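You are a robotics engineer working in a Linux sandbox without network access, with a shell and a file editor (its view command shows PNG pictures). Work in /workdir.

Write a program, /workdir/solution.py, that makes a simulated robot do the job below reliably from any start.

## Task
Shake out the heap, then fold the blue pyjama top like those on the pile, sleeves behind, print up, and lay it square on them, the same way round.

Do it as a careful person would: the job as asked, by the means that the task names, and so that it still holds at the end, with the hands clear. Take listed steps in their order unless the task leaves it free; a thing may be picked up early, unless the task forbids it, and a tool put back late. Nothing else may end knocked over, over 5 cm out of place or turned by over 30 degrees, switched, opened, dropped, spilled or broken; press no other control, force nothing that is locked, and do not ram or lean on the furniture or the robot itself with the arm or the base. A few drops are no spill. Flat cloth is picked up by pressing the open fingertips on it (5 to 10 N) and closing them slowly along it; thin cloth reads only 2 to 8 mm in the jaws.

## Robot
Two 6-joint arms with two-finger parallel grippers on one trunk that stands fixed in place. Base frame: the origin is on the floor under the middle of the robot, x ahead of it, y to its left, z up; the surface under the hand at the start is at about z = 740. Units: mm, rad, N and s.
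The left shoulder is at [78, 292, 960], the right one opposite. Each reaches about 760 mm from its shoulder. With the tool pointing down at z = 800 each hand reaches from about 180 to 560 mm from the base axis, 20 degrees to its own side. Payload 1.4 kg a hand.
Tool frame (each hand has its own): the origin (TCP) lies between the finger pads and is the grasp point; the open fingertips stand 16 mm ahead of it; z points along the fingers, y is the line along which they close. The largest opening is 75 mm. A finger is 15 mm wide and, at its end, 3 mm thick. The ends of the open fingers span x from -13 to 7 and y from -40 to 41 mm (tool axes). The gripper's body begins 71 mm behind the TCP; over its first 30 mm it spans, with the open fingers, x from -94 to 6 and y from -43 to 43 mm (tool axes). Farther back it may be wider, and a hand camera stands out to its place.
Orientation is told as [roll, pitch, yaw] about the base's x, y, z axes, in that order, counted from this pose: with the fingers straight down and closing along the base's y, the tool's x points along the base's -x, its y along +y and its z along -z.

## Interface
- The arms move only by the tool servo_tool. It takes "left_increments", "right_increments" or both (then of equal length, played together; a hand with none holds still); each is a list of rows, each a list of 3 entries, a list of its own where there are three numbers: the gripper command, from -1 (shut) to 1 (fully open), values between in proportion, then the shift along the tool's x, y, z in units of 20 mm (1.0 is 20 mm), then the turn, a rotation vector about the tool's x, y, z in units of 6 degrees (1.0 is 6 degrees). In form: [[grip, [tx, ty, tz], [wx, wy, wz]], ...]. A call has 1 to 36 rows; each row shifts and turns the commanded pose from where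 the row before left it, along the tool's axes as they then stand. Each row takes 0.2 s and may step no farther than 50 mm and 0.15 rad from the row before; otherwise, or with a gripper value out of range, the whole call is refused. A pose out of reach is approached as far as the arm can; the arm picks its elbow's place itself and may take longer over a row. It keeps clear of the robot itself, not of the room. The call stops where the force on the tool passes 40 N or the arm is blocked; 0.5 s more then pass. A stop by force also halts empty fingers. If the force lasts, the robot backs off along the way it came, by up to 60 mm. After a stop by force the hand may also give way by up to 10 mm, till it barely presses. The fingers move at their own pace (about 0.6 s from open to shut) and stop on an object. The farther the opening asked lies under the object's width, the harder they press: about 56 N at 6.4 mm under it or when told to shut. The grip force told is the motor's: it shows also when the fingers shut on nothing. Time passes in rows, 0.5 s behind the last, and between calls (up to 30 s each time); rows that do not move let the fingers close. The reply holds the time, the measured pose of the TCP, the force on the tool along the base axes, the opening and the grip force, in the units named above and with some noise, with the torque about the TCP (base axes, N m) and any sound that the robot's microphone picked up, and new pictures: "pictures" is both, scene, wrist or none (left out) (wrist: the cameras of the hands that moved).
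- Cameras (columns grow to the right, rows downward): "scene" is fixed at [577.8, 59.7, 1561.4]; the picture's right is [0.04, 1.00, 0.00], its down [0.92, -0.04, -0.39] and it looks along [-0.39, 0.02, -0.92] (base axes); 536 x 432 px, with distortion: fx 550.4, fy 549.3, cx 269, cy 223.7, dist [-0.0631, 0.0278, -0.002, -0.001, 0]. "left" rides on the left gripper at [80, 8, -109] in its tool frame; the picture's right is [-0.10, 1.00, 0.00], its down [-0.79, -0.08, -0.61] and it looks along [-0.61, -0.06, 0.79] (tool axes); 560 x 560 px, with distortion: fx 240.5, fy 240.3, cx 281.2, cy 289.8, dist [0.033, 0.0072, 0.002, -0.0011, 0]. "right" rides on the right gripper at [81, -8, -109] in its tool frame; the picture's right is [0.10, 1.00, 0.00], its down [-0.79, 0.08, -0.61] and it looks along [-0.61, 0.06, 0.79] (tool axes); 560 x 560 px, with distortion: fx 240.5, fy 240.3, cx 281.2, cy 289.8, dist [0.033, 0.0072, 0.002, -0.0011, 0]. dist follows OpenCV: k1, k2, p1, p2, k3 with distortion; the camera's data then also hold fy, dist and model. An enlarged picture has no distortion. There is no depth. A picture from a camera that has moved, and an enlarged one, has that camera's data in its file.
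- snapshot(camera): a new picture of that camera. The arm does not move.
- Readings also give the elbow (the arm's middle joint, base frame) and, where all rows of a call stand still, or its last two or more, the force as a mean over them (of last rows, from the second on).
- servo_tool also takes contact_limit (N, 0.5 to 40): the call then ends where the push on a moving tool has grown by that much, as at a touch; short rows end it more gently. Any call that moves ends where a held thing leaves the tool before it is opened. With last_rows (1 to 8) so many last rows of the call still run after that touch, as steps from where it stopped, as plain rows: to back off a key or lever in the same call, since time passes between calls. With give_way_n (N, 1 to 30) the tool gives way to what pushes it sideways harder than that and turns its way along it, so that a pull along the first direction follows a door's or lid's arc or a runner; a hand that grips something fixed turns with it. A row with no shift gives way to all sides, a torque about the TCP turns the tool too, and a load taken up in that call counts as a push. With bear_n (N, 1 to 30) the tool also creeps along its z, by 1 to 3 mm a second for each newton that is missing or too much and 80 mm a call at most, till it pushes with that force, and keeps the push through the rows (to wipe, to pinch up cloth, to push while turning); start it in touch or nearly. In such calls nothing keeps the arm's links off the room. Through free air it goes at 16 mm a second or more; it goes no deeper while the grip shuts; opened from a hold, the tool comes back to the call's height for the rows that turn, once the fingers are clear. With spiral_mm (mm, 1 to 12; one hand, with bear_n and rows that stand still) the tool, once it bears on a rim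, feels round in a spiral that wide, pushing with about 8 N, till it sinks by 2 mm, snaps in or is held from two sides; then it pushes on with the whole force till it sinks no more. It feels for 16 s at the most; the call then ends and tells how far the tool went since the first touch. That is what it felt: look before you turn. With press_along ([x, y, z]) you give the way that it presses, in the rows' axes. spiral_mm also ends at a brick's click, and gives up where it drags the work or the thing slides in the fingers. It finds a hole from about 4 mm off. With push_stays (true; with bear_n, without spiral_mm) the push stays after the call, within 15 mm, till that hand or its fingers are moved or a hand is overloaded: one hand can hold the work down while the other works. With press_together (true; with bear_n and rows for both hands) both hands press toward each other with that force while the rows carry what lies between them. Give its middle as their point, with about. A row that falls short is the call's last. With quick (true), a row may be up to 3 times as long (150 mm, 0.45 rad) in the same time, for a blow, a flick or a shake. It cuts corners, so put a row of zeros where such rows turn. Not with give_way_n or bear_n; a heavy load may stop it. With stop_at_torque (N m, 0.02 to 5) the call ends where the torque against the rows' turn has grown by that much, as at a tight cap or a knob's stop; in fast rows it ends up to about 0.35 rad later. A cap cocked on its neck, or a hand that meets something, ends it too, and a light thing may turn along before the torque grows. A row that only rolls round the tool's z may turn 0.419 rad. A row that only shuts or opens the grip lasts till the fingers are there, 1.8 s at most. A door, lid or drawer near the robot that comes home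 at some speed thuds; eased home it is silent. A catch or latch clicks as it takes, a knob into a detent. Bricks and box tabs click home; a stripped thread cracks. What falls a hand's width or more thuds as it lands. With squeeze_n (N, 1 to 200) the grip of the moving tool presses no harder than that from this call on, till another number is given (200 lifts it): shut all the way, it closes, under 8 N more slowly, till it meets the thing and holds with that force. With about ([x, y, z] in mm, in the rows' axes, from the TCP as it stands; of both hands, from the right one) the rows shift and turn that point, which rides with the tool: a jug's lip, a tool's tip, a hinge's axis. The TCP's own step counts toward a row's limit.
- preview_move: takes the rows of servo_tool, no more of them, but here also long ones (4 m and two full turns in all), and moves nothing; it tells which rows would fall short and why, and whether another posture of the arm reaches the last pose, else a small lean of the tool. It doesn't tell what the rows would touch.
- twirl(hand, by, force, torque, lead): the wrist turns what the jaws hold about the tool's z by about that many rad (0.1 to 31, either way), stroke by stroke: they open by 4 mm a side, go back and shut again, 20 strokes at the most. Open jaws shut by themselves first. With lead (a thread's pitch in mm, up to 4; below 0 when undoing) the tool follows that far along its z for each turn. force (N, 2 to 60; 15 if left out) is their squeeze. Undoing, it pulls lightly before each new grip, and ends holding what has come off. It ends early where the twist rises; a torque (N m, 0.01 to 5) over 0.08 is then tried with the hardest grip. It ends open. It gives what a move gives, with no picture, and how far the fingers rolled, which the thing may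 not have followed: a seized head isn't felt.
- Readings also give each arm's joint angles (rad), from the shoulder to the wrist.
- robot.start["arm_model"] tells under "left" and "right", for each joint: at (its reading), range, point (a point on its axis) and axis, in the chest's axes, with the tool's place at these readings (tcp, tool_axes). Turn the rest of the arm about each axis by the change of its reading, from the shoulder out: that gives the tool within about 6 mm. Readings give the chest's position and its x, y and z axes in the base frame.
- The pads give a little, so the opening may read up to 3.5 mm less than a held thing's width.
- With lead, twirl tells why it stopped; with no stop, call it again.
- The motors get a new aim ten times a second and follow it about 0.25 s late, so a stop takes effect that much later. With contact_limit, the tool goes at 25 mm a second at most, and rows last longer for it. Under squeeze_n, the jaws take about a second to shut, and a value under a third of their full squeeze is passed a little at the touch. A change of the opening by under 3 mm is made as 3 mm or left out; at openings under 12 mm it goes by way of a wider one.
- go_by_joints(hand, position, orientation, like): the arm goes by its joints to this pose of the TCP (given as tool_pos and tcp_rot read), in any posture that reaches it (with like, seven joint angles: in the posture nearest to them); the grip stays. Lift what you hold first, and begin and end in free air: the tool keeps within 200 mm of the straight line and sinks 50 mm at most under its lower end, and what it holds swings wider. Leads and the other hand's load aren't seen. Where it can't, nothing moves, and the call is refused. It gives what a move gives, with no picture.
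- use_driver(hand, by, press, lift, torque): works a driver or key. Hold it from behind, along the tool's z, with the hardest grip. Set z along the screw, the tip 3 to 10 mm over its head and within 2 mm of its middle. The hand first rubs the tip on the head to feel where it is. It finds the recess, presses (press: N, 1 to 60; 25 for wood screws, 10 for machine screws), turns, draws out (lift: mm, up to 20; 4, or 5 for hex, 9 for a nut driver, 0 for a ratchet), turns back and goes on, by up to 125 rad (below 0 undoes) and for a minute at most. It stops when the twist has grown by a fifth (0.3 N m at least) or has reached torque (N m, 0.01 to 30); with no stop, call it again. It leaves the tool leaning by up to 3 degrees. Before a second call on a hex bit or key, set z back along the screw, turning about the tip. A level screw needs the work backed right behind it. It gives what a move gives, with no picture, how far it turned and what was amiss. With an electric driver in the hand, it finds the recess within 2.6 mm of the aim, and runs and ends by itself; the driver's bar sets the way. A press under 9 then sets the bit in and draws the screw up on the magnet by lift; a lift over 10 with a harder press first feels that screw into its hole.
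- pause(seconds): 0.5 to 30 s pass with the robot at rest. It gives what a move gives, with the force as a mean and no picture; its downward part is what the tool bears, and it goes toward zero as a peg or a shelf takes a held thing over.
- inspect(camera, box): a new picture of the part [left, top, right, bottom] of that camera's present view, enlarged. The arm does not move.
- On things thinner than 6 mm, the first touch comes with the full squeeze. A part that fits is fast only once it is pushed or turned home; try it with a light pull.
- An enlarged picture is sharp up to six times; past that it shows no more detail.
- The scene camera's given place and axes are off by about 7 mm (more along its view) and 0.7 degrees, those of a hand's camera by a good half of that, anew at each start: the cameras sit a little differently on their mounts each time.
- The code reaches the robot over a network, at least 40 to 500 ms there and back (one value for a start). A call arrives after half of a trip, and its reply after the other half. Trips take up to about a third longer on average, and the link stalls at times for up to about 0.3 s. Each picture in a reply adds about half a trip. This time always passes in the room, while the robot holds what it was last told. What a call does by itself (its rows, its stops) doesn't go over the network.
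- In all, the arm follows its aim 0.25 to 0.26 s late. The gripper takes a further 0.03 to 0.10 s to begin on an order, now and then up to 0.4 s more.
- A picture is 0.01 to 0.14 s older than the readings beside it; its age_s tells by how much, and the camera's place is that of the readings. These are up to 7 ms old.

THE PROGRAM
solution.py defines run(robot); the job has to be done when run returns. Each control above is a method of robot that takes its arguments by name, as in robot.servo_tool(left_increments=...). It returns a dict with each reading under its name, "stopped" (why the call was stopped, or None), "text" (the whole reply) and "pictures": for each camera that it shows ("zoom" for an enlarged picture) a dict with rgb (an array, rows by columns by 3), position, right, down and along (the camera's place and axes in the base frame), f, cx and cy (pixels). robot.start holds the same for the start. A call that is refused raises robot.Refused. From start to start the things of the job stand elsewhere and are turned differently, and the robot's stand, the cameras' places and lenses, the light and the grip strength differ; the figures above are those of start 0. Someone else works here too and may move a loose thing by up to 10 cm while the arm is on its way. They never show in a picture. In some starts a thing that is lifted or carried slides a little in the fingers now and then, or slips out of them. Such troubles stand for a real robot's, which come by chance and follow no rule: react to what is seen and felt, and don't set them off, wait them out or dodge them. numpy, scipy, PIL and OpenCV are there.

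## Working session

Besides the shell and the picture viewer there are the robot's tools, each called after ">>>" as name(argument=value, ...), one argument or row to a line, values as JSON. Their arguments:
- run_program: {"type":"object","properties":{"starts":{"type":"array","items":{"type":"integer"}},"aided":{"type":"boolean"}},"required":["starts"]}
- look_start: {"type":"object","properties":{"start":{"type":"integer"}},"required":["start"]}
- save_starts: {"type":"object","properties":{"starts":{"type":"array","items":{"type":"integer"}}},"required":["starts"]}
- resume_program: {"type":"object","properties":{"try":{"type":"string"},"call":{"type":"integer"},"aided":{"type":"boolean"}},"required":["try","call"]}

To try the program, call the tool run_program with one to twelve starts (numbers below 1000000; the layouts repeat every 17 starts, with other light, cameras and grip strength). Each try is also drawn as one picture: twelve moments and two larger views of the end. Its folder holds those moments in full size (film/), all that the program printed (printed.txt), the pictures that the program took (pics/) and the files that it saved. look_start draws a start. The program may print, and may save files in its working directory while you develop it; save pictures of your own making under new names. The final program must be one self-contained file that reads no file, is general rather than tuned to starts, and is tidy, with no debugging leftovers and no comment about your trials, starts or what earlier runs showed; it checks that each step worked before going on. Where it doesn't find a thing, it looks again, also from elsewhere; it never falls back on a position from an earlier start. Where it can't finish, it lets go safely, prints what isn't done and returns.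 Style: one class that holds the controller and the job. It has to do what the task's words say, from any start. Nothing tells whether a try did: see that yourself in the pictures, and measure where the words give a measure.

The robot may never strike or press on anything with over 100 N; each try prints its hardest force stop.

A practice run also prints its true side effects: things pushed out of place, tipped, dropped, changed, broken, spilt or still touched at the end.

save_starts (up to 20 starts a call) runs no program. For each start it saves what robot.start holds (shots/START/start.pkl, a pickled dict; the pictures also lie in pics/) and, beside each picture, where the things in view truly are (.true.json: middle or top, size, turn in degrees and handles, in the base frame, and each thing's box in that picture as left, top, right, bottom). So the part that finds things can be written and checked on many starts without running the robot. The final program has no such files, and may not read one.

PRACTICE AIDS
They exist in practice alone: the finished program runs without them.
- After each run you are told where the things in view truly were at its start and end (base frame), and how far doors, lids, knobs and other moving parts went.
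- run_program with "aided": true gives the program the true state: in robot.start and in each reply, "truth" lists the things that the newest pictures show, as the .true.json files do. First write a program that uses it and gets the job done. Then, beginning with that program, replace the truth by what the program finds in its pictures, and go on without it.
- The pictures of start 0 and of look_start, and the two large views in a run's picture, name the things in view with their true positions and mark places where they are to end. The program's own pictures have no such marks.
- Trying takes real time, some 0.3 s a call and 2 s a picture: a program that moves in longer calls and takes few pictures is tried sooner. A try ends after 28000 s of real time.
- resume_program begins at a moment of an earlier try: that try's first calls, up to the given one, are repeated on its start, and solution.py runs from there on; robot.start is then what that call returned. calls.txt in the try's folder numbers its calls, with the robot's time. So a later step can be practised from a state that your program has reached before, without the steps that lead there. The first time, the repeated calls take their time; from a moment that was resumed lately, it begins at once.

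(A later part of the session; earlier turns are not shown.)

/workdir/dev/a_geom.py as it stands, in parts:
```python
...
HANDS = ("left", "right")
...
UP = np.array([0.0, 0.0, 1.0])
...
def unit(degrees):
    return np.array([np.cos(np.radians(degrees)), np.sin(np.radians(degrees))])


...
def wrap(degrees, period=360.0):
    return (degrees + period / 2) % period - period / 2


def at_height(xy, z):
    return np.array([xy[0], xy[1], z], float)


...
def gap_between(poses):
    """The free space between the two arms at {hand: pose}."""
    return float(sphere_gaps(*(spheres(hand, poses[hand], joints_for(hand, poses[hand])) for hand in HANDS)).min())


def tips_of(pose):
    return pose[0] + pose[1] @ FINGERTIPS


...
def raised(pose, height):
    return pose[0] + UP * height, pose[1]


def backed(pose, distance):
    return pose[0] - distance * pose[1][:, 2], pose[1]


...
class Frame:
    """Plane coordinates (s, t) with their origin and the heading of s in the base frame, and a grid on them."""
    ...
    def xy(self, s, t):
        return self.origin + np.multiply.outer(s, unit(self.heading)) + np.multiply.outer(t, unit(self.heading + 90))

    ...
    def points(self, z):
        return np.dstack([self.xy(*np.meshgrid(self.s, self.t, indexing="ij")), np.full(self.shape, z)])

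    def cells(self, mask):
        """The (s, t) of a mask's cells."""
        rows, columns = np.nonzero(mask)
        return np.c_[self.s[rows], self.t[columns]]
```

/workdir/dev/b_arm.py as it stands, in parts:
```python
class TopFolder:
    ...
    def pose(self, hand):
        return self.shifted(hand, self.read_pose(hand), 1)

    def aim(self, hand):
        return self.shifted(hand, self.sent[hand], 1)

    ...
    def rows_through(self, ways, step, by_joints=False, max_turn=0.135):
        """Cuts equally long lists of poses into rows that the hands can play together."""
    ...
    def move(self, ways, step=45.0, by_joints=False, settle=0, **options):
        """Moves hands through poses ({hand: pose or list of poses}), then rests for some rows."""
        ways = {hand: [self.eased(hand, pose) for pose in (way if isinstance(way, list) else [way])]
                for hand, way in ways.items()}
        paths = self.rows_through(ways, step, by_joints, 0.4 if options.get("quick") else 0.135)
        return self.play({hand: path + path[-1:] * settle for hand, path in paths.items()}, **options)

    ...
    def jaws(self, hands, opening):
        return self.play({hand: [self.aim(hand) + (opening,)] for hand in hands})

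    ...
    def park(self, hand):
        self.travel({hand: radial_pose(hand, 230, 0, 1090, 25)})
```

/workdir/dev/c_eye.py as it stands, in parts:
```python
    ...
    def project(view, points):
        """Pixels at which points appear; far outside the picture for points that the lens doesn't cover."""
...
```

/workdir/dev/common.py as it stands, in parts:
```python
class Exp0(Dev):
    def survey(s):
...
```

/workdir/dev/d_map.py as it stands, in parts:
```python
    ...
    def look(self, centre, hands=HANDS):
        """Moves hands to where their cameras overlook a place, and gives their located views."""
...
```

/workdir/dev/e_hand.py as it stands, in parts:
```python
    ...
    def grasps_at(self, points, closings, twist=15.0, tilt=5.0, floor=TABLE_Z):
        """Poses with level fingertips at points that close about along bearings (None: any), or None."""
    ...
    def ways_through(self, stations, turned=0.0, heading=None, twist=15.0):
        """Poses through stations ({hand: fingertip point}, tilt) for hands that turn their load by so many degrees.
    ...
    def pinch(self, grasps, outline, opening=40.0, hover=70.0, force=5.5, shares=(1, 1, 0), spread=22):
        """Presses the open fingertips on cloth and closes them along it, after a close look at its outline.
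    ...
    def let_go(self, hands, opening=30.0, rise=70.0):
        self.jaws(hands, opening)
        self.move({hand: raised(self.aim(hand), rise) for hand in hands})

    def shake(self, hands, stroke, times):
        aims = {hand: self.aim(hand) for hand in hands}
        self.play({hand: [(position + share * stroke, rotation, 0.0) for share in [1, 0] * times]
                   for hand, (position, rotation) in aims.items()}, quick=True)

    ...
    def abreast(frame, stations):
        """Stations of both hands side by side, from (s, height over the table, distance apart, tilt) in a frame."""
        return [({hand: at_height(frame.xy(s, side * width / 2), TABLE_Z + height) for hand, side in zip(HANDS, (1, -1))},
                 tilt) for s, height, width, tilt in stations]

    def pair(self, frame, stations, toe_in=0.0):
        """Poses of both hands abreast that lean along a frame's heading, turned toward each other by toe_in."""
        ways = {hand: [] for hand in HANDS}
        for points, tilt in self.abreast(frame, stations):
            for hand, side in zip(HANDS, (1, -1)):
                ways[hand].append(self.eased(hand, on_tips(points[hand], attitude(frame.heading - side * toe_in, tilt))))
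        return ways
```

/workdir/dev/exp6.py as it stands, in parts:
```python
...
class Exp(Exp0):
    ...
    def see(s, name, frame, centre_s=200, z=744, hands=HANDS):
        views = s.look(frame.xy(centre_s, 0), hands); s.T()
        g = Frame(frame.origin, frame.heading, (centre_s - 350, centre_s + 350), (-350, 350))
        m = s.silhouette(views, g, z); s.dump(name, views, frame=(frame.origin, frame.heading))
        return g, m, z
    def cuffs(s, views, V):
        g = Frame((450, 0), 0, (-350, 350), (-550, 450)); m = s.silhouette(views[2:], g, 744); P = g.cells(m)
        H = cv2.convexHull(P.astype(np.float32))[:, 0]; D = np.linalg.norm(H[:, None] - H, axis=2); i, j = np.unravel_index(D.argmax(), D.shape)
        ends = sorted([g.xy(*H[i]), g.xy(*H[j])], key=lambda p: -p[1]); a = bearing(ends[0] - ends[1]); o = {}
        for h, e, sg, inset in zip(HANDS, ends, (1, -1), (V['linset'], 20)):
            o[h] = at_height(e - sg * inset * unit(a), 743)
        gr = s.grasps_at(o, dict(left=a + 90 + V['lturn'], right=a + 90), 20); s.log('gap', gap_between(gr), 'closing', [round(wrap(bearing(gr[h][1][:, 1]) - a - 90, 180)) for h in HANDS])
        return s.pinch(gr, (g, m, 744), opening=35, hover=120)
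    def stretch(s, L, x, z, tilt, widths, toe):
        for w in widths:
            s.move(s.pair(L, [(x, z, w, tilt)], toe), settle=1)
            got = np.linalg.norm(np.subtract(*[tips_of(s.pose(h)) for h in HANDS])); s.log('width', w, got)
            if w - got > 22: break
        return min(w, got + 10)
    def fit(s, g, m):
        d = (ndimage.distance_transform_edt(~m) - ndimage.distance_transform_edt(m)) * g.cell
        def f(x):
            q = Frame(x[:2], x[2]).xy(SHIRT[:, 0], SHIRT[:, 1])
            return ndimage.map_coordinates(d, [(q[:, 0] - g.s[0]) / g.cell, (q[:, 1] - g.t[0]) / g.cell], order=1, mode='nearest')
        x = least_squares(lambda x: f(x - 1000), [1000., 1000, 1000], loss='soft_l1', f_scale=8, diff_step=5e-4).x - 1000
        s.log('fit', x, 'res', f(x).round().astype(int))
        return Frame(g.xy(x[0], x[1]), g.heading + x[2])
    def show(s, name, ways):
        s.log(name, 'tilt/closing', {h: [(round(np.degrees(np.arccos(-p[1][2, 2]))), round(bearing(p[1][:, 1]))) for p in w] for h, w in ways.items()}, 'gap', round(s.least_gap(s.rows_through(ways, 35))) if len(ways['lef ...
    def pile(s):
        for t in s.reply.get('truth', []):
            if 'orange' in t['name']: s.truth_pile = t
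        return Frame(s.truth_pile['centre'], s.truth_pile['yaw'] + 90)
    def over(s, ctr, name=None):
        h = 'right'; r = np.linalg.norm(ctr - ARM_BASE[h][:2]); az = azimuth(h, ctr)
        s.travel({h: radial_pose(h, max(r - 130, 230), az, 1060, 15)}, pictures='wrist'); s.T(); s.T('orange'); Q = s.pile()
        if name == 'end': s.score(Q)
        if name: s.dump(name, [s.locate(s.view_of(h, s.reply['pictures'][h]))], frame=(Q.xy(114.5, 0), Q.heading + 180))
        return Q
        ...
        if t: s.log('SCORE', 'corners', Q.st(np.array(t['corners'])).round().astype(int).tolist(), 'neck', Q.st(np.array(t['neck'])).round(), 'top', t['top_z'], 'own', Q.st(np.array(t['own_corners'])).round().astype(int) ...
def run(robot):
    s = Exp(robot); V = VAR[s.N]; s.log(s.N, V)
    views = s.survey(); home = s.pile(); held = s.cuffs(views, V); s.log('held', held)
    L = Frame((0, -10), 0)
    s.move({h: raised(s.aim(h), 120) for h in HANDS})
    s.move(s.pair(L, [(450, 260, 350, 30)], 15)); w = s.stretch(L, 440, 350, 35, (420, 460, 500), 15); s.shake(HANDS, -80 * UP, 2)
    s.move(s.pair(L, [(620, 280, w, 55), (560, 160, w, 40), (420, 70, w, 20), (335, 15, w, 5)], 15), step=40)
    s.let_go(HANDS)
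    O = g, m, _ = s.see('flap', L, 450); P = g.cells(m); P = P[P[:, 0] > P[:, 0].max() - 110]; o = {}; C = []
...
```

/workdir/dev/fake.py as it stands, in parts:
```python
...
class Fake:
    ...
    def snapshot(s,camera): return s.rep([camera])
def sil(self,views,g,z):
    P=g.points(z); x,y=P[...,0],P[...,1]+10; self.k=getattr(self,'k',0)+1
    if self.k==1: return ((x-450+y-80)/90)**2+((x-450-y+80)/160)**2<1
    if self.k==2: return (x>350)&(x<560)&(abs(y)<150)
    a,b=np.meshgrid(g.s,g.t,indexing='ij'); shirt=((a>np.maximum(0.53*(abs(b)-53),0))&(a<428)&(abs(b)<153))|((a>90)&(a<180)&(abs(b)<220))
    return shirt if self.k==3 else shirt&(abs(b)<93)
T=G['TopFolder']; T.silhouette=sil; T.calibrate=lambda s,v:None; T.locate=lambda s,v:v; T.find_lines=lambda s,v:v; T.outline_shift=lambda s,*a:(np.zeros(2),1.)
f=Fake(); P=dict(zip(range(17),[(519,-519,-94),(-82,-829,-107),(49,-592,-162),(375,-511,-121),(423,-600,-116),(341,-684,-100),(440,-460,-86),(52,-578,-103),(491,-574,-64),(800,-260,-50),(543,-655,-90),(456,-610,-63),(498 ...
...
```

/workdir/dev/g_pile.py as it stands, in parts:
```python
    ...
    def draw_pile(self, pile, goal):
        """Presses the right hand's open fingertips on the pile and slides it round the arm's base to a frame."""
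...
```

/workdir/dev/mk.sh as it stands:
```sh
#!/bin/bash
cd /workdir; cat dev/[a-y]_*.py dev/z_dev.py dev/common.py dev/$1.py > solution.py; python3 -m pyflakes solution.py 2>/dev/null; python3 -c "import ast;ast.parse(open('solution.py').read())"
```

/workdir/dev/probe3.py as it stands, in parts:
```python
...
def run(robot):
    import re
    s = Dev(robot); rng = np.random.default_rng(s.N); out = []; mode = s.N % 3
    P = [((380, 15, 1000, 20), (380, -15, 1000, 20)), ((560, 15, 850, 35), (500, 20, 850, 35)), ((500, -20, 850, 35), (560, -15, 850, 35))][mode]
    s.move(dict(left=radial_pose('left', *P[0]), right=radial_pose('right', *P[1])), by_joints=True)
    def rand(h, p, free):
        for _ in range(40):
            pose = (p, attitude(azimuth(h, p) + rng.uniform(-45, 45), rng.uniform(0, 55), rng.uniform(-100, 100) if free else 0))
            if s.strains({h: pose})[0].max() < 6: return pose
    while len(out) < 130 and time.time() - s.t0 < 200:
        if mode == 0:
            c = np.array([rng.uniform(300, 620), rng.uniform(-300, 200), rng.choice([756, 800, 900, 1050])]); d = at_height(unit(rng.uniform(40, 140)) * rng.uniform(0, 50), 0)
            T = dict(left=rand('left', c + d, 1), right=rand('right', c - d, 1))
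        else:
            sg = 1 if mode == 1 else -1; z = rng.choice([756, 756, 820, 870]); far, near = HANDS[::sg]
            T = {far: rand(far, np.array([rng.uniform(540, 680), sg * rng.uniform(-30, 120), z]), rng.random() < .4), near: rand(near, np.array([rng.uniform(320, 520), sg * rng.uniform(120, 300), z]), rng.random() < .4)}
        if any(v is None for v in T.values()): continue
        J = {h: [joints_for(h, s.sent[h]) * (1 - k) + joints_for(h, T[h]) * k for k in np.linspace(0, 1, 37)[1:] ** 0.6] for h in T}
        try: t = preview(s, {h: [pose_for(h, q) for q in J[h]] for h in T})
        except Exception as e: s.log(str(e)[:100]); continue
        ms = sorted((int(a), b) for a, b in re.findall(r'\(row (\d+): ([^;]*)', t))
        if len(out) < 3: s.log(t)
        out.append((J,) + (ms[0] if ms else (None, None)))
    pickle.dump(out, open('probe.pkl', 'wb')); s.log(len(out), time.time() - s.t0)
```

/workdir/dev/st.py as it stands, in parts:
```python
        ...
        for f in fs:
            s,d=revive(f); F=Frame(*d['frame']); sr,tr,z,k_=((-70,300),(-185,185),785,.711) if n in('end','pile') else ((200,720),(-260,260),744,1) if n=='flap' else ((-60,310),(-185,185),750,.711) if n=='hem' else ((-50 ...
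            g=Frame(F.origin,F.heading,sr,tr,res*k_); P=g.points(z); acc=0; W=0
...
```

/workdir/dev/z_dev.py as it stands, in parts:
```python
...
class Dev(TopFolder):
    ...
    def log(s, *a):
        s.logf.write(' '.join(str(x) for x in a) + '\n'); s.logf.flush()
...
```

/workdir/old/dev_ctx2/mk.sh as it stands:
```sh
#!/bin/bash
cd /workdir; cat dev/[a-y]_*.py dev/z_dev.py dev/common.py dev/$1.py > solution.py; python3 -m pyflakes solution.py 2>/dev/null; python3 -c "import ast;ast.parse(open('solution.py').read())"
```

```bash
cd /workdir; python3 - <<'E'
t=open('dev/exp6.py').read()
head=t[:t.index("def run(robot)")]
body='''    def spread(s, V):
        robot = s.robot
        views = s.survey(); s.home = s.pile(); held = s.cuffs(views, V); s.log('held', held)
        L = Frame((0, -10), 0)
        s.move({h: raised(s.aim(h), 120) for h in HANDS})
        s.move(s.pair(L, [(450, 260, 350, 30)], 15)); w = s.stretch(L, 440, 350, 35, (420, 460, 500), 15); s.shake(HANDS, -80 * UP, 2)
        s.move(s.pair(L, [(620, 280, w, 55), (560, 160, w, 40), (420, 70, w, 20), (335, 15, w, 5)], 15), step=40)
        s.let_go(HANDS)
        O = g, m, _ = s.see('flap', L, 450); P = g.cells(m); P = P[P[:, 0] > P[:, 0].max() - 110]; o = {}; C = []
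        for h, sg in zip(HANDS, (1, -1)):
            c = P[np.argmax(P[:, 0] + 0.8 * sg * P[:, 1])]; C.append(c - (V['hin'][0], sg * V['hin'][1]))
            o[h] = at_height(L.xy(*C[-1]), 742)
        w = np.linalg.norm(C[0] - C[1]); s.log('hem', C, w)
        held = s.pinch(s.grasps_at(o, dict(left=90, right=90), 25), O, opening=35); s.log('held', held)
        assert len(held) == 2
        s.move(s.pair(L, [(560, 150, w - 10, 30), (440, 400, w - 10, 45)], 10)); w = s.stretch(L, 400, 470, 50, (w + 10,), 10); s.shake(HANDS, -80 * UP, 2)
        D = V['D']; G = Frame(V['hem'], D); far = V['far']; A, n = V['swing']; H = V['H']
        st = [(far - A + A * k / n, H + 10 - 10 * k / n, w, 55) for k in range(n + 1)]
        st += [(far + (12 - far) * a, H + (14 - H) * b, w, 55 - 40 * b) for a, b in V['down']]
        ways = s.ways_through(s.abreast(G, st), D, twist=25); s.show('B', ways)
        s.move({h: ways[h][0] for h in HANDS}, settle=3)
        s.log('rows', len(s.rows_through({h: ways[h][1:] for h in HANDS}, 145, False, 0.4)['left']), len(st) - 1)
        s.move({h: ways[h][1:] for h in HANDS}, step=145, settle=1, quick=True)
        s.let_go(HANDS, 25, 70)
        F = Frame(G.xy(430, 0), D + 180)
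        O = s.see('flat', F)
        return s.fit(*O[:2]), O
    def reversal(s, V, S, w, base, turned):
        hr = V['hr']; end = -92 + V['lopen'] / 2 - V['pull']
        ways = s.ways_through(s.abreast(S, [(-90, 345 + base, w, 30)]), turned, twist=25); s.move(ways, settle=2); s.log('width', w, np.linalg.norm(np.subtract(*[tips_of(s.pose(h)) for h in HANDS])))
        s.robot.snapshot(camera='scene'); rev = 88
        st = [(-70, 305, w, 30), (5, 240, w, 35), (rev + V['over'], hr, w, 45), (rev - V['flat'], hr - 2, w, 45), (rev - hr * 0.55 - V['flat'] / 2, hr * 0.5, w, 35), (end + 12, 34, w, V['etilt']), (end, V['ez'], w, V['etilt'])]
        ways = s.ways_through(s.abreast(S, [(a, b + base, c, d) for a, b, c, d in st]), heading=S.heading, twist=25); s.show('rev', ways)
        s.move(ways, step=V['rstep'], settle=1, pictures='scene')
        s.release(V, S.heading)
    def release(s, V, heading):
        s.jaws(HANDS, V['ropen']); away = {h: at_height(unit(heading + sg * 90), 0) for h, sg in zip(HANDS, (1, -1))}
        s.move({h: backed(s.aim(h), 30) for h in HANDS}, step=20)
        s.move(s.ways_through([({h: tips_of(s.aim(h)) + away[h] * 30 + UP * 70 for h in HANDS}, 10)], twist=40), step=30)
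    def line(s, V, F, O, a):
        T = V['T']; s.log('line', a)
        gr = s.grasps_at({h: at_height(F.xy(a[h], T), 743) for h in HANDS}, {h: F.heading + 90 for h in HANDS}, 15); s.show('line', {h: [gr[h]] for h in HANDS})
        held = s.pinch(gr, O, opening=V['lopen'], force=V['force'], spread=36); s.log('held', held)
        assert len(held) == 2
        w = a['left'] - a['right']; N0 = Frame(F.xy((a['left'] + a['right']) / 2, T), F.heading - 90)
        s.move(s.ways_through(s.abreast(N0, [(5, 60, w, 10), (30, 200, w + 5, 20), (40, 340, w + 5, 30)]), twist=25), step=40)
        return w + V['taut'], N0
    def fetch(s, goal):
        s.park('left'); s.press_depth = 26; s.log('drawn', s.draw_pile(s.home, goal)); Q = s.over(goal.origin, 'pile'); s.T('green')
        return Q
    def planJ(s, V, F, O):
        g, m, _ = O; P = F.st(g.xy(*g.cells(m).T)); line = P[abs(P[:, 1] - V['T']) < 6, 0]
        w, N0 = s.line(V, F, O, dict(right=line.min() + V['sin'], left=line.max() - V['hemin']))
        E = V['E']; S = Frame(V['strip'], E + 90); s.reversal(V, S, w, 0, wrap(S.heading - N0.heading))
        F = Frame(Frame(V['strip'], E).xy(225, 0), E + 180)
        c = s.home.heading * V['keep']; half = 115 * abs(np.cos(np.radians(c - S.heading))) + 95 * abs(np.sin(np.radians(c - S.heading)))
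        goal = np.array([430., 0]); goal[1] = (-92 - half - 30 - S.st(goal)[0]) / np.sin(np.radians(S.heading)); Q = s.fetch(Frame(goal, c))
        g, m, _ = O = s.see('strip', F, z=752); P = g.cells(m); mids = [(a, np.mean([f(P[abs(P[:, 0] - a) < 6, 1]) for f in (np.min, np.max)])) for a in range(90, 360, 15)]
        k = np.polyfit(*np.array(mids).T, 1); F = Frame(F.xy(0, k[1]), F.heading + np.degrees(np.arctan(k[0]))); P = F.st(g.xy(*P.T)); top = np.percentile(P[:, 0], 0.3); a = top + V['L']; W = P[abs(P[:, 0] - a) < 20, 1]
        s.log('strip', 'top', top, 'end', P[:, 0].max(), 'width', W.min(), W.max())
        C = dict(left=(a, W.min() + V['tside']), right=(a, W.max() - V['tside'])); w = C['right'][1] - C['left'][1]
        gr = s.grasps_at({h: at_height(F.xy(*C[h]), 746) for h in HANDS}, {h: F.heading for h in HANDS}, 15); s.show('mid', {h: [gr[h]] for h in HANDS})
        held = s.pinch(gr, O, opening=V['topen'], force=V['force']); s.log('held', held, gap_between(gr))
        assert len(held) == 2
        G = Frame(F.xy(a, (W.max() + W.min()) / 2), F.heading + 180); w += 4; r = V['topen'] / 2
        s.move(s.ways_through(s.abreast(G, [(0, 100, w, 15), (0, 210, w, 25), (0, 290, w, 30)]), twist=25), step=35)
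        ways = s.ways_through(s.abreast(Q, [(115, 290, w, 45), (110, 265 - r, w, 45), (40, 215 - r, w, 40), (-45, 150 - r, w, 35), (-112 + r, 85, w, V['pt']), (-126 + r, 57, w, V['pt'])]), wrap(Q.heading - G.heading), heading=Q.heading, twist=25); s.show('final', ways)
        s.move(ways, step=25, settle=1, pictures='scene'); s.release(V, Q.heading)
        return Q
    def planK(s, V, F, O):
        g, m, _ = O; P = F.st(g.xy(*g.cells(m).T)); a = np.median([P[abs(P[:, 1] - t) < 5, 0].max() for t in (-80, -40, 0, 40, 80)]) - V['lower']; W = P[abs(P[:, 0] - 300) < 10, 1]
        C = dict(left=(a, W.min() + V['mside']), right=(a, W.max() - V['mside'])); w = C['right'][1] - C['left'][1]; s.log('mid', C)
        gr = s.grasps_at({h: at_height(F.xy(*C[h]), 742) for h in HANDS}, {h: F.heading + V['mclose'] for h in HANDS}, 25); s.show('mid', {h: [gr[h]] for h in HANDS})
        held = s.pinch(gr, O, opening=36, force=V['force']); s.log('held', held)
        assert len(held) == 2
        G = Frame(F.xy(a, (W.max() + W.min()) / 2), F.heading + 180); w += 10
        s.move(s.ways_through(s.abreast(G, [(0, 100, w, 15), (0, 200, w, 25), (0, 280, w, 30)]), twist=25), step=40); s.shake(HANDS, -40 * UP, 1)
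        E = V['E']; Hf = Frame(Frame(V['linemid'], E).xy(-105, 92), E)
        ways = s.ways_through(s.abreast(Hf, [(250, 260, w, 45), (245, 205, w, 45), (130, 120, w, 35), (40, 45, w, 25), (10, 12, w, 20)]), wrap(E - G.heading), twist=25); s.show('C', ways)
        s.move(ways, step=35, settle=1); s.let_go(HANDS, 25, 70)
        F = Frame(Hf.xy(228, 0), E + 180); Q = s.fetch(Frame(V['pile'], V['PE']))
        g, m, _ = O = s.see('hem', F, 120, 748); P = g.cells(m); ts = np.arange(-90, 91, 10); k = np.polyfit(ts, [P[abs(P[:, 1] - t) < 5, 0].max() for t in ts], 1)
        F = Frame(F.xy(k[1] - 228, 0), F.heading - np.degrees(np.arctan(k[0]))); v = s.look(F.xy(120, 0)); ys = []
        for view in v:
            u, ww = s.project(view, F.points(752)); im = cv2.remap(view['rgb'], u, ww, cv2.INTER_LINEAR); Y = F.cells((im[..., 0] > 1.6 * im[..., 2]) & (im[..., 1] > 0.8 * im[..., 0]) & (im[..., 0] > 0.5)); Y = Y[(abs(Y[:, 1]) < 120) & (Y[:, 0] > 50) & (Y[:, 0] < 240)]
            if len(Y): ys.append(Y.mean(0))
        s.log('moon', ys); F = Frame(F.xy(0, np.mean(ys, 0)[1] + V['moon'] if ys else 0), F.heading)
        P = F.st(g.xy(*P.T)); line = P[abs(P[:, 1] - V['T']) < 6, 0]; s.log('packet', P.min(0), P.max(0))
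        a = dict(right=line.min() + V['sin'], left=line.max() - V['hemin']); w, N0 = s.line(V, F, O, a)
        S = Frame(Q.xy(228 - (a['left'] + a['right']) / 2 - 114, 0), Q.heading + 90); s.reversal(V, S, w, 42, wrap(S.heading - N0.heading))
        return Q
def run(robot):
    s = Exp(robot); V = VAR[s.N]; s.log(s.N, V)
    try:
        F, O = s.spread(V); Q = getattr(s, 'plan' + V['plan'])(V, F, O)
        s.park('left'); s.over(Q.origin, 'end')
    except Exception:
        import traceback; s.log('EXC', traceback.format_exc())
FAST = ((.1, .16), (.3, .35), (.5, .54), (.7, .72), (.88, .89), (1, 1)); SLOWD = ((.03, .11), (.12, .21), (.22, .31), (.33, .41), (.44, .51), (.55, .61), (.66, .71), (.78, .81), (.9, .91), (1, 1))
B = dict(linset=10, lturn=-40, hin=(8, 20), D=-42, hem=(380, 180), far=320, swing=(200, 3), H=450, down=FAST, T=92, sin=16, hemin=14, lopen=36, force=5.5, E=-42, strip=(510, 70), hr=178, pull=6, taut=10, over=15, flat=15, etilt=30, ez=10, rstep=25, ropen=25,
         keep=0.5, L=222, tside=20, topen=45, pt=30, plan='J', lower=205, mside=20, mclose=90, linemid=(430, 100), pile=(480, -190), PE=-50, moon=10)
K = dict(B, plan='K', E=-45, sin=20, hemin=18, lopen=44, ez=16, force=7, taut=6)
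VAR = {3: dict(B), 5: dict(B, swing=(200, 2), hin=(4, 20), hr=170), 11: dict(B, swing=(150, 3), down=SLOWD, topen=70, tside=30), 14: dict(B, swing=(240, 3), H=470, hin=(12, 20), topen=70, force=8), 15: dict(B, swing=(200, 4), down=SLOWD, T=85, hr=165, tside=25),
       20: dict(K), 22: dict(K, swing=(200, 2), H=480, mclose=0), 28: dict(K, swing=(150, 2), hin=(4, 20), hr=190), 8: dict(K, down=SLOWD, hin=(12, 20), lopen=56, hr=170), 13: dict(K, swing=(260, 3), lower=212, sin=26),
       4: dict(K, swing=(120, 3), H=430, etilt=45, lopen=36), 6: dict(K, swing=(260, 4), hin=(4, 14), mclose=0, force=9, etilt=15)}
'''
open('dev/exp7.py','w').write(head+body)
t=open('dev/fake.py').read()
t=t.replace("return shirt if self.k==3 else shirt&(abs(b)<93)","return shirt if self.k==3 else shirt&(a<228) if z==748 else shirt&(abs(b)<93)")
open('dev/fake.py','w').write(t)
t=open('dev/st.py').read()
t=t.replace("(-185,185),785,.711) if n in","(-185,185),785 if n=='pile' else 800,.711) if n in").replace("((-60,310),(-185,185),750,.711) if n=='hem'","((-146,374),(-260,260),750,1) if n=='hem'")
open('dev/st.py','w').write(t)
E
dev/mk.sh exp7; export OMP_NUM_THREADS=1; for n in 3 5 20 22 13 6; do python3 dev/fake.py $n 2>&1 | tail -3; grep -A12 EXC tmp/dry_start$n/log.txt;  grep -E "^rows" tmp/dry_start$n/log.txt; done; grep -E "tilt/" tmp/dry_start{20,22}/log.txt
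```

```text
3 ok t 32
EXC Traceback (most recent call last):
  File "solution.py", line 939, in run
    F, O = s.spread(V); Q = getattr(s, 'plan' + V['plan'])(V, F, O)
           ~~~~~~~~^^^
  File "solution.py", line 853, in spread
    O = g, m, _ = s.see('flap', L, 450); P = g.cells(m); P = P[P[:, 0] > P[:, 0].max() - 110]; o = {}; C = []
                  ~~~~~^^^^^^^^^^^^^^^^
  File "solution.py", line 805, in see
    m = s.silhouette(views, g, z); s.dump(name, views, frame=(frame.origin, frame.heading))
                                   ~~~~~~^^^^^^^^^^^^^^^^^^^^^^^^^^^^^^^^^^^^^^^^^^^^^^^^^^
  File "solution.py", line 784, in dump
    pickle.dump(dict(state={k: v for k, v in s.__dict__.items() if k not in ('robot', 'logf', 'reply')}, views=views, truth=s.reply.get('truth'), **extra), open('%02d_%s.pkl' % (s.nd, name), 'wb'))
    ~~~~~~~~~~~^^^^^^^^^^^^^^^^^^^^^^^^^^^^^^^^^^^^^^^^^^^^^^^^^^^^^^^^^^^^^^^^^^^^^^^^^^^^^^^^^^^^^^^^^^^^^^^^^^^^^^^^^^^^^^^^^^^^^^^^^^^^^^^^^^^^^^^^^^^^^^^^^^^^^^^^^^^^^^^^^^^^^^^^^^^^^^^^^^^^^^
5 ok t 32
EXC Traceback (most recent call last):
  File "solution.py", line 939, in run
    F, O = s.spread(V); Q = getattr(s, 'plan' + V['plan'])(V, F, O)
           ~~~~~~~~^^^
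  File "solution.py", line 853, in spread
    O = g, m, _ = s.see('flap', L, 450); P = g.cells(m); P = P[P[:, 0] > P[:, 0].max() - 110]; o = {}; C = []
                  ~~~~~^^^^^^^^^^^^^^^^
  File "solution.py", line 805, in see
    m = s.silhouette(views, g, z); s.dump(name, views, frame=(frame.origin, frame.heading))
                                   ~~~~~~^^^^^^^^^^^^^^^^^^^^^^^^^^^^^^^^^^^^^^^^^^^^^^^^^^
  File "solution.py", line 784, in dump
    pickle.dump(dict(state={k: v for k, v in s.__dict__.items() if k not in ('robot', 'logf', 'reply')}, views=views, truth=s.reply.get('truth'), **extra), open('%02d_%s.pkl' % (s.nd, name), 'wb'))
    ~~~~~~~~~~~^^^^^^^^^^^^^^^^^^^^^^^^^^^^^^^^^^^^^^^^^^^^^^^^^^^^^^^^^^^^^^^^^^^^^^^^^^^^^^^^^^^^^^^^^^^^^^^^^^^^^^^^^^^^^^^^^^^^^^^^^^^^^^^^^^^^^^^^^^^^^^^^^^^^^^^^^^^^^^^^^^^^^^^^^^^^^^^^^^^^^^
20 ok t 32
EXC Traceback (most recent call last):
  File "solution.py", line 939, in run
    F, O = s.spread(V); Q = getattr(s, 'plan' + V['plan'])(V, F, O)
           ~~~~~~~~^^^
  File "solution.py", line 853, in spread
    O = g, m, _ = s.see('flap', L, 450); P = g.cells(m); P = P[P[:, 0] > P[:, 0].max() - 110]; o = {}; C = []
                  ~~~~~^^^^^^^^^^^^^^^^
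  File "solution.py", line 805, in see
    m = s.silhouette(views, g, z); s.dump(name, views, frame=(frame.origin, frame.heading))
                                   ~~~~~~^^^^^^^^^^^^^^^^^^^^^^^^^^^^^^^^^^^^^^^^^^^^^^^^^^
  File "solution.py", line 784, in dump
    pickle.dump(dict(state={k: v for k, v in s.__dict__.items() if k not in ('robot', 'logf', 'reply')}, views=views, truth=s.reply.get('truth'), **extra), open('%02d_%s.pkl' % (s.nd, name), 'wb'))
    ~~~~~~~~~~~^^^^^^^^^^^^^^^^^^^^^^^^^^^^^^^^^^^^^^^^^^^^^^^^^^^^^^^^^^^^^^^^^^^^^^^^^^^^^^^^^^^^^^^^^^^^^^^^^^^^^^^^^^^^^^^^^^^^^^^^^^^^^^^^^^^^^^^^^^^^^^^^^^^^^^^^^^^^^^^^^^^^^^^^^^^^^^^^^^^^^^
22 ok t 32
EXC Traceback (most recent call last):
  File "solution.py", line 939, in run
    F, O = s.spread(V); Q = getattr(s, 'plan' + V['plan'])(V, F, O)
           ~~~~~~~~^^^
  File "solution.py", line 853, in spread
    O = g, m, _ = s.see('flap', L, 450); P = g.cells(m); P = P[P[:, 0] > P[:, 0].max() - 110]; o = {}; C = []
                  ~~~~~^^^^^^^^^^^^^^^^
  File "solution.py", line 805, in see
    m = s.silhouette(views, g, z); s.dump(name, views, frame=(frame.origin, frame.heading))
                                   ~~~~~~^^^^^^^^^^^^^^^^^^^^^^^^^^^^^^^^^^^^^^^^^^^^^^^^^^
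  File "solution.py", line 784, in dump
    pickle.dump(dict(state={k: v for k, v in s.__dict__.items() if k not in ('robot', 'logf', 'reply')}, views=views, truth=s.reply.get('truth'), **extra), open('%02d_%s.pkl' % (s.nd, name), 'wb'))
    ~~~~~~~~~~~^^^^^^^^^^^^^^^^^^^^^^^^^^^^^^^^^^^^^^^^^^^^^^^^^^^^^^^^^^^^^^^^^^^^^^^^^^^^^^^^^^^^^^^^^^^^^^^^^^^^^^^^^^^^^^^^^^^^^^^^^^^^^^^^^^^^^^^^^^^^^^^^^^^^^^^^^^^^^^^^^^^^^^^^^^^^^^^^^^^^^^
13 ok t 31
EXC Traceback (most recent call last):
  File "solution.py", line 939, in run
    F, O = s.spread(V); Q = getattr(s, 'plan' + V['plan'])(V, F, O)
           ~~~~~~~~^^^
  File "solution.py", line 853, in spread
    O = g, m, _ = s.see('flap', L, 450); P = g.cells(m); P = P[P[:, 0] > P[:, 0].max() - 110]; o = {}; C = []
                  ~~~~~^^^^^^^^^^^^^^^^
  File "solution.py", line 805, in see
    m = s.silhouette(views, g, z); s.dump(name, views, frame=(frame.origin, frame.heading))
                                   ~~~~~~^^^^^^^^^^^^^^^^^^^^^^^^^^^^^^^^^^^^^^^^^^^^^^^^^^
  File "solution.py", line 784, in dump
    pickle.dump(dict(state={k: v for k, v in s.__dict__.items() if k not in ('robot', 'logf', 'reply')}, views=views, truth=s.reply.get('truth'), **extra), open('%02d_%s.pkl' % (s.nd, name), 'wb'))
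    ~~~~~~~~~~~^^^^^^^^^^^^^^^^^^^^^^^^^^^^^^^^^^^^^^^^^^^^^^^^^^^^^^^^^^^^^^^^^^^^^^^^^^^^^^^^^^^^^^^^^^^^^^^^^^^^^^^^^^^^^^^^^^^^^^^^^^^^^^^^^^^^^^^^^^^^^^^^^^^^^^^^^^^^^^^^^^^^^^^^^^^^^^^^^^^^^^
6 ok t 32
EXC Traceback (most recent call last):
  File "solution.py", line 939, in run
    F, O = s.spread(V); Q = getattr(s, 'plan' + V['plan'])(V, F, O)
           ~~~~~~~~^^^
  File "solution.py", line 853, in spread
    O = g, m, _ = s.see('flap', L, 450); P = g.cells(m); P = P[P[:, 0] > P[:, 0].max() - 110]; o = {}; C = []
                  ~~~~~^^^^^^^^^^^^^^^^
  File "solution.py", line 805, in see
    m = s.silhouette(views, g, z); s.dump(name, views, frame=(frame.origin, frame.heading))
                                   ~~~~~~^^^^^^^^^^^^^^^^^^^^^^^^^^^^^^^^^^^^^^^^^^^^^^^^^^
  File "solution.py", line 784, in dump
    pickle.dump(dict(state={k: v for k, v in s.__dict__.items() if k not in ('robot', 'logf', 'reply')}, views=views, truth=s.reply.get('truth'), **extra), open('%02d_%s.pkl' % (s.nd, name), 'wb'))
    ~~~~~~~~~~~^^^^^^^^^^^^^^^^^^^^^^^^^^^^^^^^^^^^^^^^^^^^^^^^^^^^^^^^^^^^^^^^^^^^^^^^^^^^^^^^^^^^^^^^^^^^^^^^^^^^^^^^^^^^^^^^^^^^^^^^^^^^^^^^^^^^^^^^^^^^^^^^^^^^^^^^^^^^^^^^^^^^^^^^^^^^^^^^^^^^^^
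```

```bash
cd /workdir; sed -i "s/if k not in ('robot', 'logf', 'reply')}/if k not in ('robot', 'logf', 'reply') and not isinstance(v, Frame)}/" dev/z_dev.py
python3 - <<'E'
t=open('dev/exp7.py').read()
t=t.replace("except Exception:\n        import traceback; s.log('EXC', traceback.format_exc())","except Exception as e:\n        import traceback; s.log('EXC', repr(e)[:200], [(f.name, f.lineno) for f in traceback.extract_tb(e.__traceback__)])")
open('dev/exp7.py','w').write(t)
E
dev/mk.sh exp7; export OMP_NUM_THREADS=1; for n in 3 5 20 22 13 6; do python3 dev/fake.py $n 2>&1 | tail -3; grep -E "^rows|EXC" tmp/dry_start$n/log.txt; done; grep -hE "tilt/" tmp/dry_start{20,22}/log.txt
```

```text
3 ok t 116
rows 10 9
5 ok t 117
rows 9 8
20 ok t 115
rows 10 9
22 ok t 105
rows 10 8
EXC Unfinished("the arms cannot carry the top along its way {'left': array([ 398.2, -192.1,  816. ]), 'right': array([ 432.9, -233.4,  816. ])}") [('run', 939), ('planK', 934), ('reversal', 877), ('ways_through', 606)]
13 ok t 120
rows 10 9
6 ok t 116
rows 11 10
B tilt/closing {'left': [(60, 69), (68, 63), (76, 60), (88, 60), (71, 54), (49, 49), (34, 45), (26, 42), (19, 40), (14, 39)], 'right': [(54, 98), (51, 88), (51, 80), (56, 78), (50, 75), (40, 69), (30, 63), (23, 60), (39, 70), (15, 59)]} gap 121
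mid tilt/closing {'left': [(26, 52)], 'right': [(7, 52)]} gap 113
C tilt/closing {'left': [(53, 60), (47, 60), (35, 59), (25, 56), (19, 55)], 'right': [(38, 62), (39, 62), (31, 56), (22, 53), (18, 52)]} gap 131
line tilt/closing {'left': [(9, 46)], 'right': [(34, -160)]} gap 46
rev tilt/closing {'left': [(47, 46), (38, 50), (34, 53), (35, 53), (31, 49), (31, 49), (31, 47)], 'right': [(26, -165), (27, -166), (34, -170), (37, -172), (36, -170), (35, -170), (31, -169)]} gap 40
B tilt/closing {'left': [(65, 64), (76, 60), (94, 62), (75, 56), (52, 51), (34, 45), (26, 42), (19, 40), (14, 39)], 'right': [(55, 85), (54, 78), (59, 77), (52, 73), (41, 68), (31, 63), (23, 60), (41, 74), (15, 59)]} gap 122
mid tilt/closing {'left': [(31, 117)], 'right': [(14, 133)]} gap 67
C tilt/closing {'left': [(52, 103), (46, 102), (35, 104), (26, 107), (20, 108)], 'right': [(40, 127), (43, 126), (36, 130), (26, 130), (20, 130)]} gap 110
line tilt/closing {'left': [(47, 10)], 'right': [(50, -145)]} gap 33
```

```bash
cd /workdir; sed -i "s/K = dict(B, plan='K', E=-45,/K = dict(B, plan='K', E=-55, PE=-60, linemid=(450, 80), pile=(480, -210),/" dev/exp7.py; dev/mk.sh exp7; export OMP_NUM_THREADS=1; for n in 20 6; do python3 dev/fake.py $n 2>&1 | tail -3; grep -E "EXC" tmp/dry_start$n/log.txt; done; grep -hE "^(C|line|rev|mid) tilt/" tmp/dry_start{20,6}/log.txt
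```

```text
20 ok t 115
6 ok t 114
mid tilt/closing {'left': [(26, 52)], 'right': [(7, 52)]} gap 113
C tilt/closing {'left': [(62, 54), (56, 52), (36, 49), (25, 46), (19, 45)], 'right': [(38, 50), (39, 50), (31, 44), (22, 42), (18, 42)]} gap 125
line tilt/closing {'left': [(10, 36)], 'right': [(28, -161)]} gap 45
rev tilt/closing {'left': [(48, 36), (40, 40), (38, 42), (37, 43), (29, 40), (23, 38), (24, 38)], 'right': [(27, -160), (28, -160), (30, -161), (31, -161), (36, -162), (34, -167), (32, -169)]} gap 44
mid tilt/closing {'left': [(31, 117)], 'right': [(14, 133)]} gap 67
C tilt/closing {'left': [(62, 92), (56, 92), (37, 96), (26, 98), (21, 99)], 'right': [(43, 120), (44, 119), (36, 122), (26, 121), (20, 120)]} gap 104
line tilt/closing {'left': [(34, 35)], 'right': [(46, 67)]} gap 45
rev tilt/closing {'left': [(47, 40), (43, 47), (40, 49), (39, 49), (34, 47), (23, 38), (23, 38)], 'right': [(40, 64), (35, 67), (37, 69), (37, 70), (35, 70), (16, 65), (16, 65)]} gap 51
```

>>> run_program(
  starts=[3,5,11,14,15,20,22,28,8,13,4,6],
  aided=true,
)

```text
start 3: the program ran to its end; ended at 75 s after 27 calls; force stops 0; side effects: pyjama top is still touched; picture: runs/021_start3/film.png
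truly, at the start (base frame, mm): blue pyjama top middle [360.0, 139.0, 771.0], its own corners (two of the hem, then the upper outer ends) [[291.0, 101.0, 741.0], [354.0, 139.0, 742.0], [447.0, 66.0, 741.0], [280.0, 186.0, 741.0]], the middle of its top edge [447.0, 151.0, 745.0], 21% lying open
truly, at the end (base frame, mm): blue pyjama top middle [496.0, 49.0, 748.0], its own corners (two of the hem, then the upper outer ends) [[507.0, 260.0, 748.0], [302.0, 80.0, 747.0], [480.0, -142.0, 766.0], [686.0, 96.0, 768.0]], the middle of its top edge [576.0, -36.0, 742.0], 74% lying open

start 5: the program ran to its end; ended at 156 s after 60 calls; force stops 0; side effects: pyjama pile was pushed out of place; picture: runs/021_start5/film.png
truly, at the start (base frame, mm): blue pyjama top middle [436.0, 78.0, 771.0], its own corners (two of the hem, then the upper outer ends) [[358.0, 70.0, 741.0], [431.0, 80.0, 742.0], [488.0, -23.0, 741.0], [381.0, 153.0, 741.0]], the middle of its top edge [521.0, 55.0, 745.0], 20% lying open
truly, at the end (base frame, mm): blue pyjama top middle [461.0, -216.0, 797.0], its own corners (two of the hem, then the upper outer ends) [[475.0, -119.0, 783.0], [429.0, -313.0, 777.0], [461.0, -279.0, 791.0], [560.0, -231.0, 776.0]], the middle of its top edge [577.0, -184.0, 758.0], 32% lying open; folded orange pyjama top middle [443.0, -221.0, 771.0], turned -94.0 degrees; folded green pyjama top middle [441.0, -222.0, 750.0], turned -97.0 degrees

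start 11: the program ran to its end; ended at 147 s after 60 calls; force stops 0; side effects: pyjama pile was pushed out of place; picture: runs/021_start11/film.png
truly, at the start (base frame, mm): blue pyjama top middle [452.0, 57.0, 771.0], its own corners (two of the hem, then the upper outer ends) [[374.0, 61.0, 741.0], [447.0, 60.0, 742.0], [489.0, -50.0, 741.0], [409.0, 140.0, 741.0]], the middle of its top edge [533.0, 22.0, 745.0], 21% lying open
truly, at the end (base frame, mm): blue pyjama top middle [449.0, -211.0, 798.0], its own corners (two of the hem, then the upper outer ends) [[478.0, -141.0, 793.0], [479.0, -263.0, 783.0], [490.0, -205.0, 807.0], [531.0, -185.0, 789.0]], the middle of its top edge [564.0, -215.0, 772.0], 28% lying open; folded orange pyjama top middle [440.0, -225.0, 771.0], turned -75.0 degrees; folded green pyjama top middle [438.0, -217.0, 750.0], turned -77.0 degrees

start 14: the program ran to its end; ended at 144 s after 60 calls; force stops 0; side effects: pyjama pile was pushed out of place; picture: runs/021_start14/film.png
truly, at the start (base frame, mm): blue pyjama top middle [373.0, 100.0, 771.0], its own corners (two of the hem, then the upper outer ends) [[295.0, 90.0, 741.0], [367.0, 102.0, 742.0], [428.0, 1.0, 741.0], [315.0, 173.0, 741.0]], the middle of its top edge [459.0, 79.0, 745.0], 20% lying open
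truly, at the end (base frame, mm): blue pyjama top middle [442.0, -215.0, 801.0], its own corners (two of the hem, then the upper outer ends) [[540.0, -153.0, 762.0], [431.0, -315.0, 792.0], [514.0, -209.0, 809.0], [501.0, -210.0, 790.0]], the middle of its top edge [536.0, -271.0, 783.0], 28% lying open; folded orange pyjama top middle [433.0, -219.0, 771.0], turned -108.0 degrees; folded green pyjama top middle [431.0, -214.0, 750.0], turned -111.0 degrees

start 15: the program ran to its end; ended at 157 s after 59 calls; force stops 0; side effects: pyjama pile was pushed out of place; picture: runs/021_start15/film.png
truly, at the start (base frame, mm): blue pyjama top middle [399.0, 142.0, 771.0], its own corners (two of the hem, then the upper outer ends) [[324.0, 163.0, 741.0], [395.0, 146.0, 742.0], [411.0, 29.0, 741.0], [375.0, 232.0, 741.0]], the middle of its top edge [470.0, 90.0, 745.0], 20% lying open
truly, at the end (base frame, mm): blue pyjama top middle [460.0, -217.0, 797.0], its own corners (two of the hem, then the upper outer ends) [[456.0, -245.0, 788.0], [461.0, -266.0, 786.0], [525.0, -267.0, 788.0], [522.0, -134.0, 759.0]], the middle of its top edge [565.0, -207.0, 770.0], 31% lying open; folded orange pyjama top middle [445.0, -225.0, 771.0], turned -94.0 degrees; folded green pyjama top middle [443.0, -226.0, 750.0], turned -96.0 degrees

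start 20: the program ran to its end; ended at 67 s after 27 calls; force stops 0; side effects: pyjama top is still touched; picture: runs/021_start20/film.png
truly, at the start (base frame, mm): blue pyjama top middle [360.0, 139.0, 771.0], its own corners (two of the hem, then the upper outer ends) [[291.0, 101.0, 741.0], [354.0, 139.0, 742.0], [447.0, 66.0, 741.0], [280.0, 186.0, 741.0]], the middle of its top edge [447.0, 151.0, 745.0], 21% lying open
truly, at the end (base frame, mm): blue pyjama top middle [502.0, 56.0, 747.0], its own corners (two of the hem, then the upper outer ends) [[483.0, 282.0, 747.0], [303.0, 66.0, 746.0], [484.0, -146.0, 767.0], [678.0, 88.0, 760.0]], the middle of its top edge [579.0, -25.0, 742.0], 74% lying open

start 22: the program ran to its end; ended at 167 s after 61 calls; force stops 0; side effects: pyjama pile was pushed out of place; picture: runs/021_start22/film.png
truly, at the start (base frame, mm): blue pyjama top middle [436.0, 78.0, 771.0], its own corners (two of the hem, then the upper outer ends) [[358.0, 70.0, 741.0], [431.0, 80.0, 742.0], [488.0, -23.0, 741.0], [381.0, 153.0, 741.0]], the middle of its top edge [521.0, 55.0, 745.0], 20% lying open
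truly, at the end (base frame, mm): blue pyjama top middle [477.0, -200.0, 798.0], its own corners (two of the hem, then the upper outer ends) [[517.0, -317.0, 783.0], [466.0, -297.0, 799.0], [506.0, -166.0, 813.0], [439.0, -182.0, 787.0]], the middle of its top edge [525.0, -279.0, 805.0], 29% lying open; folded orange pyjama top middle [494.0, -224.0, 771.0], turned -147.0 degrees; folded green pyjama top middle [492.0, -220.0, 750.0], turned -150.0 degrees

start 28: the program ran to its end; ended at 149 s after 61 calls; force stops 0; side effects: pyjama pile was pushed out of place; picture: runs/021_start28/film.png
truly, at the start (base frame, mm): blue pyjama top middle [452.0, 57.0, 771.0], its own corners (two of the hem, then the upper outer ends) [[374.0, 61.0, 741.0], [447.0, 60.0, 742.0], [489.0, -50.0, 741.0], [409.0, 140.0, 741.0]], the middle of its top edge [533.0, 22.0, 745.0], 21% lying open
truly, at the end (base frame, mm): blue pyjama top middle [456.0, -171.0, 804.0], its own corners (two of the hem, then the upper outer ends) [[502.0, -250.0, 785.0], [512.0, -299.0, 783.0], [486.0, -175.0, 796.0], [418.0, -169.0, 787.0]], the middle of its top edge [520.0, -185.0, 825.0], 25% lying open; folded orange pyjama top middle [475.0, -211.0, 771.0], turned -141.0 degrees; folded green pyjama top middle [473.0, -206.0, 750.0], turned -143.0 degrees

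start 8: the program ran to its end; ended at 146 s after 61 calls; force stops 0; side effects: pyjama pile was pushed out of place; picture: runs/021_start8/film.png
truly, at the start (base frame, mm): blue pyjama top middle [493.0, 34.0, 771.0], its own corners (two of the hem, then the upper outer ends) [[421.0, 4.0, 741.0], [488.0, 35.0, 742.0], [572.0, -48.0, 741.0], [419.0, 90.0, 741.0]], the middle of its top edge [582.0, 36.0, 745.0], 21% lying open
truly, at the end (base frame, mm): blue pyjama top middle [473.0, -169.0, 799.0], its own corners (two of the hem, then the upper outer ends) [[542.0, -249.0, 783.0], [555.0, -310.0, 782.0], [493.0, -160.0, 796.0], [414.0, -164.0, 783.0]], the middle of its top edge [535.0, -169.0, 809.0], 26% lying open; folded orange pyjama top middle [493.0, -205.0, 771.0], turned -130.0 degrees; folded green pyjama top middle [465.0, -210.0, 750.0], turned -128.0 degrees

start 13: the program ran to its end; ended at 149 s after 61 calls; force stops 0; side effects: pyjama pile was pushed out of place; picture: runs/021_start13/film.png
truly, at the start (base frame, mm): blue pyjama top middle [455.0, 94.0, 771.0], its own corners (two of the hem, then the upper outer ends) [[377.0, 92.0, 741.0], [450.0, 96.0, 742.0], [499.0, -11.0, 741.0], [407.0, 173.0, 741.0]], the middle of its top edge [538.0, 63.0, 745.0], 21% lying open
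truly, at the end (base frame, mm): blue pyjama top middle [449.0, -188.0, 795.0], its own corners (two of the hem, then the upper outer ends) [[538.0, -268.0, 783.0], [505.0, -268.0, 788.0], [440.0, -255.0, 794.0], [386.0, -136.0, 746.0]], the middle of its top edge [533.0, -239.0, 797.0], 29% lying open; folded orange pyjama top middle [487.0, -230.0, 771.0], turned -148.0 degrees; folded green pyjama top middle [483.0, -227.0, 750.0], turned -150.0 degrees

start 4: the program ran to its end; ended at 146 s after 61 calls; force stops 0; side effects: pyjama pile was pushed out of place; picture: runs/021_start4/film.png
truly, at the start (base frame, mm): blue pyjama top middle [475.0, 56.0, 771.0], its own corners (two of the hem, then the upper outer ends) [[398.0, 42.0, 741.0], [470.0, 58.0, 742.0], [536.0, -40.0, 741.0], [414.0, 126.0, 741.0]], the middle of its top edge [562.0, 40.0, 745.0], 21% lying open
truly, at the end (base frame, mm): blue pyjama top middle [443.0, -170.0, 802.0], its own corners (two of the hem, then the upper outer ends) [[466.0, -259.0, 791.0], [496.0, -287.0, 785.0], [465.0, -159.0, 813.0], [402.0, -177.0, 782.0]], the middle of its top edge [502.0, -219.0, 810.0], 27% lying open; folded orange pyjama top middle [481.0, -215.0, 771.0], turned -148.0 degrees; folded green pyjama top middle [477.0, -211.0, 750.0], turned -150.0 degrees

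start 6: the program ran to its end; ended at 149 s after 60 calls; force stops 0; side effects: pyjama pile was pushed out of place; picture: runs/021_start6/film.png
truly, at the start (base frame, mm): blue pyjama top middle [521.0, 175.0, 771.0], its own corners (two of the hem, then the upper outer ends) [[443.0, 182.0, 741.0], [516.0, 178.0, 742.0], [553.0, 66.0, 741.0], [481.0, 259.0, 741.0]], the middle of its top edge [600.0, 136.0, 745.0], 21% lying open
truly, at the end (base frame, mm): blue pyjama top middle [458.0, -189.0, 806.0], its own corners (two of the hem, then the upper outer ends) [[493.0, -289.0, 794.0], [499.0, -322.0, 783.0], [468.0, -158.0, 820.0], [414.0, -185.0, 783.0]], the middle of its top edge [502.0, -189.0, 819.0], 26% lying open; folded orange pyjama top middle [490.0, -223.0, 771.0], turned -141.0 degrees; folded green pyjama top middle [487.0, -218.0, 750.0], turned -144.0 degrees
```

```bash
cd /workdir; export OMP_NUM_THREADS=1; python3 dev/st.py 021 '5,11,14,15' 'flat,strip,end' 2.0 6; cp tmp/a.png tmp/b.png;  python3 dev/st.py 021 '22,28,8,13,4,6,3,20' 'flat,hem,end' 2.0 6; for s in 3 5 11 14 15 20 22 28 8 13 4 6; do echo "== $s" $(grep -o "lies_open': [0-9.]*" runs/021_start$s/log.txt | sed -n 2p); grep -E "\['|EXC|SCORE|^moon" runs/021_start$s/log.txt | cut -c1-200; done
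```

```text
== 3
EXC Unfinished("a place is out of the right arm's reach") [('run', 939), ('spread', 868), ('let_go', 653), ('move', 327), ('eased', 267)]
== 5 lies_open': 0.67
SCORE corners [[-117, -70], [110, -84], [104, 130], [-86, 57]] neck [131.  46.] top 834.0 own [[25, 104], [-8, -93], [22, -57], [117, -2]]
== 11 lies_open': 0.71
SCORE corners [[-106, -53], [122, -81], [135, 91], [-70, 93]] neck [122. -22.] top 837.0 own [[58, 71], [28, -47], [53, 6], [98, 15]]
== 14 lies_open': 0.78
SCORE corners [[87, -105], [122, 66], [-86, 74], [-109, -56]] neck [114. -18.] top 830.0 own [[81, 96], [28, -92], [74, 35], [62, 30]]
== 15 lies_open': 0.75
SCORE corners [[-74, -76], [106, -99], [85, 143], [-121, 56]] neck [118.  26.] top 826.0 own [[12, -19], [19, -40], [83, -36], [70, 96]]
== 20
EXC Unfinished("a place is out of the right arm's reach") [('run', 939), ('spread', 868), ('let_go', 653), ('move', 327), ('eased', 267)]
== 22 lies_open': 0.74
moon [array([216. ,  14.3]), array([214.3,  15.1])]
SCORE corners [[89, -84], [119, 68], [-103, 85], [-124, -83]] neck [63. -4.] top 834.0 own [[91, -31], [46, -63], [-42, 42], [-65, -23]]
== 28 lies_open': 0.69
moon [array([226.8,  37.9]), array([219.8,  20.6])]
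SCORE corners [[101, -95], [94, 64], [-122, 78], [-124, -64]] neck [ 8. 51.] top 849.0 own [[47, -4], [92, -27], [-21, 31], [-69, -18]]
== 8 lies_open': 0.79
moon [array([224. ,  11.7]), array([221.9,   5. ])]
SCORE corners [[111, -69], [93, 85], [-120, 106], [-111, -64]] neck [ 9. 55.] top 837.0 own [[66, -2], [115, -41], [-29, 34], [-87, -19]]
== 13 lies_open': 0.74
moon [array([187. , -41.5]), array([187.5, -27.6])]
SCORE corners [[79, -92], [86, 60], [-152, 66], [-124, -95]] neck [32. 34.] top 832.0 own [[59, 23], [42, -5], [-4, -53], [-133, -36]]
== 4 lies_open': 0.74
moon [array([218.4,   7.2]), array([209.3,   2.7])]
SCORE corners [[89, -92], [85, 39], [-158, 46], [-132, -89]] neck [15. 16.] top 838.0 own [[29, -36], [69, -25], [-56, 16], [-74, -47]]
== 6 lies_open': 0.83
moon [array([219.3,  -1.9]), array([219.5,  -3.7])]
SCORE corners [[100, -86], [109, 48], [-118, 71], [-123, -84]] neck [-19.  31.] top 856.0 own [[53, -39], [83, -55], [-64, 24], [-77, -35]]
```

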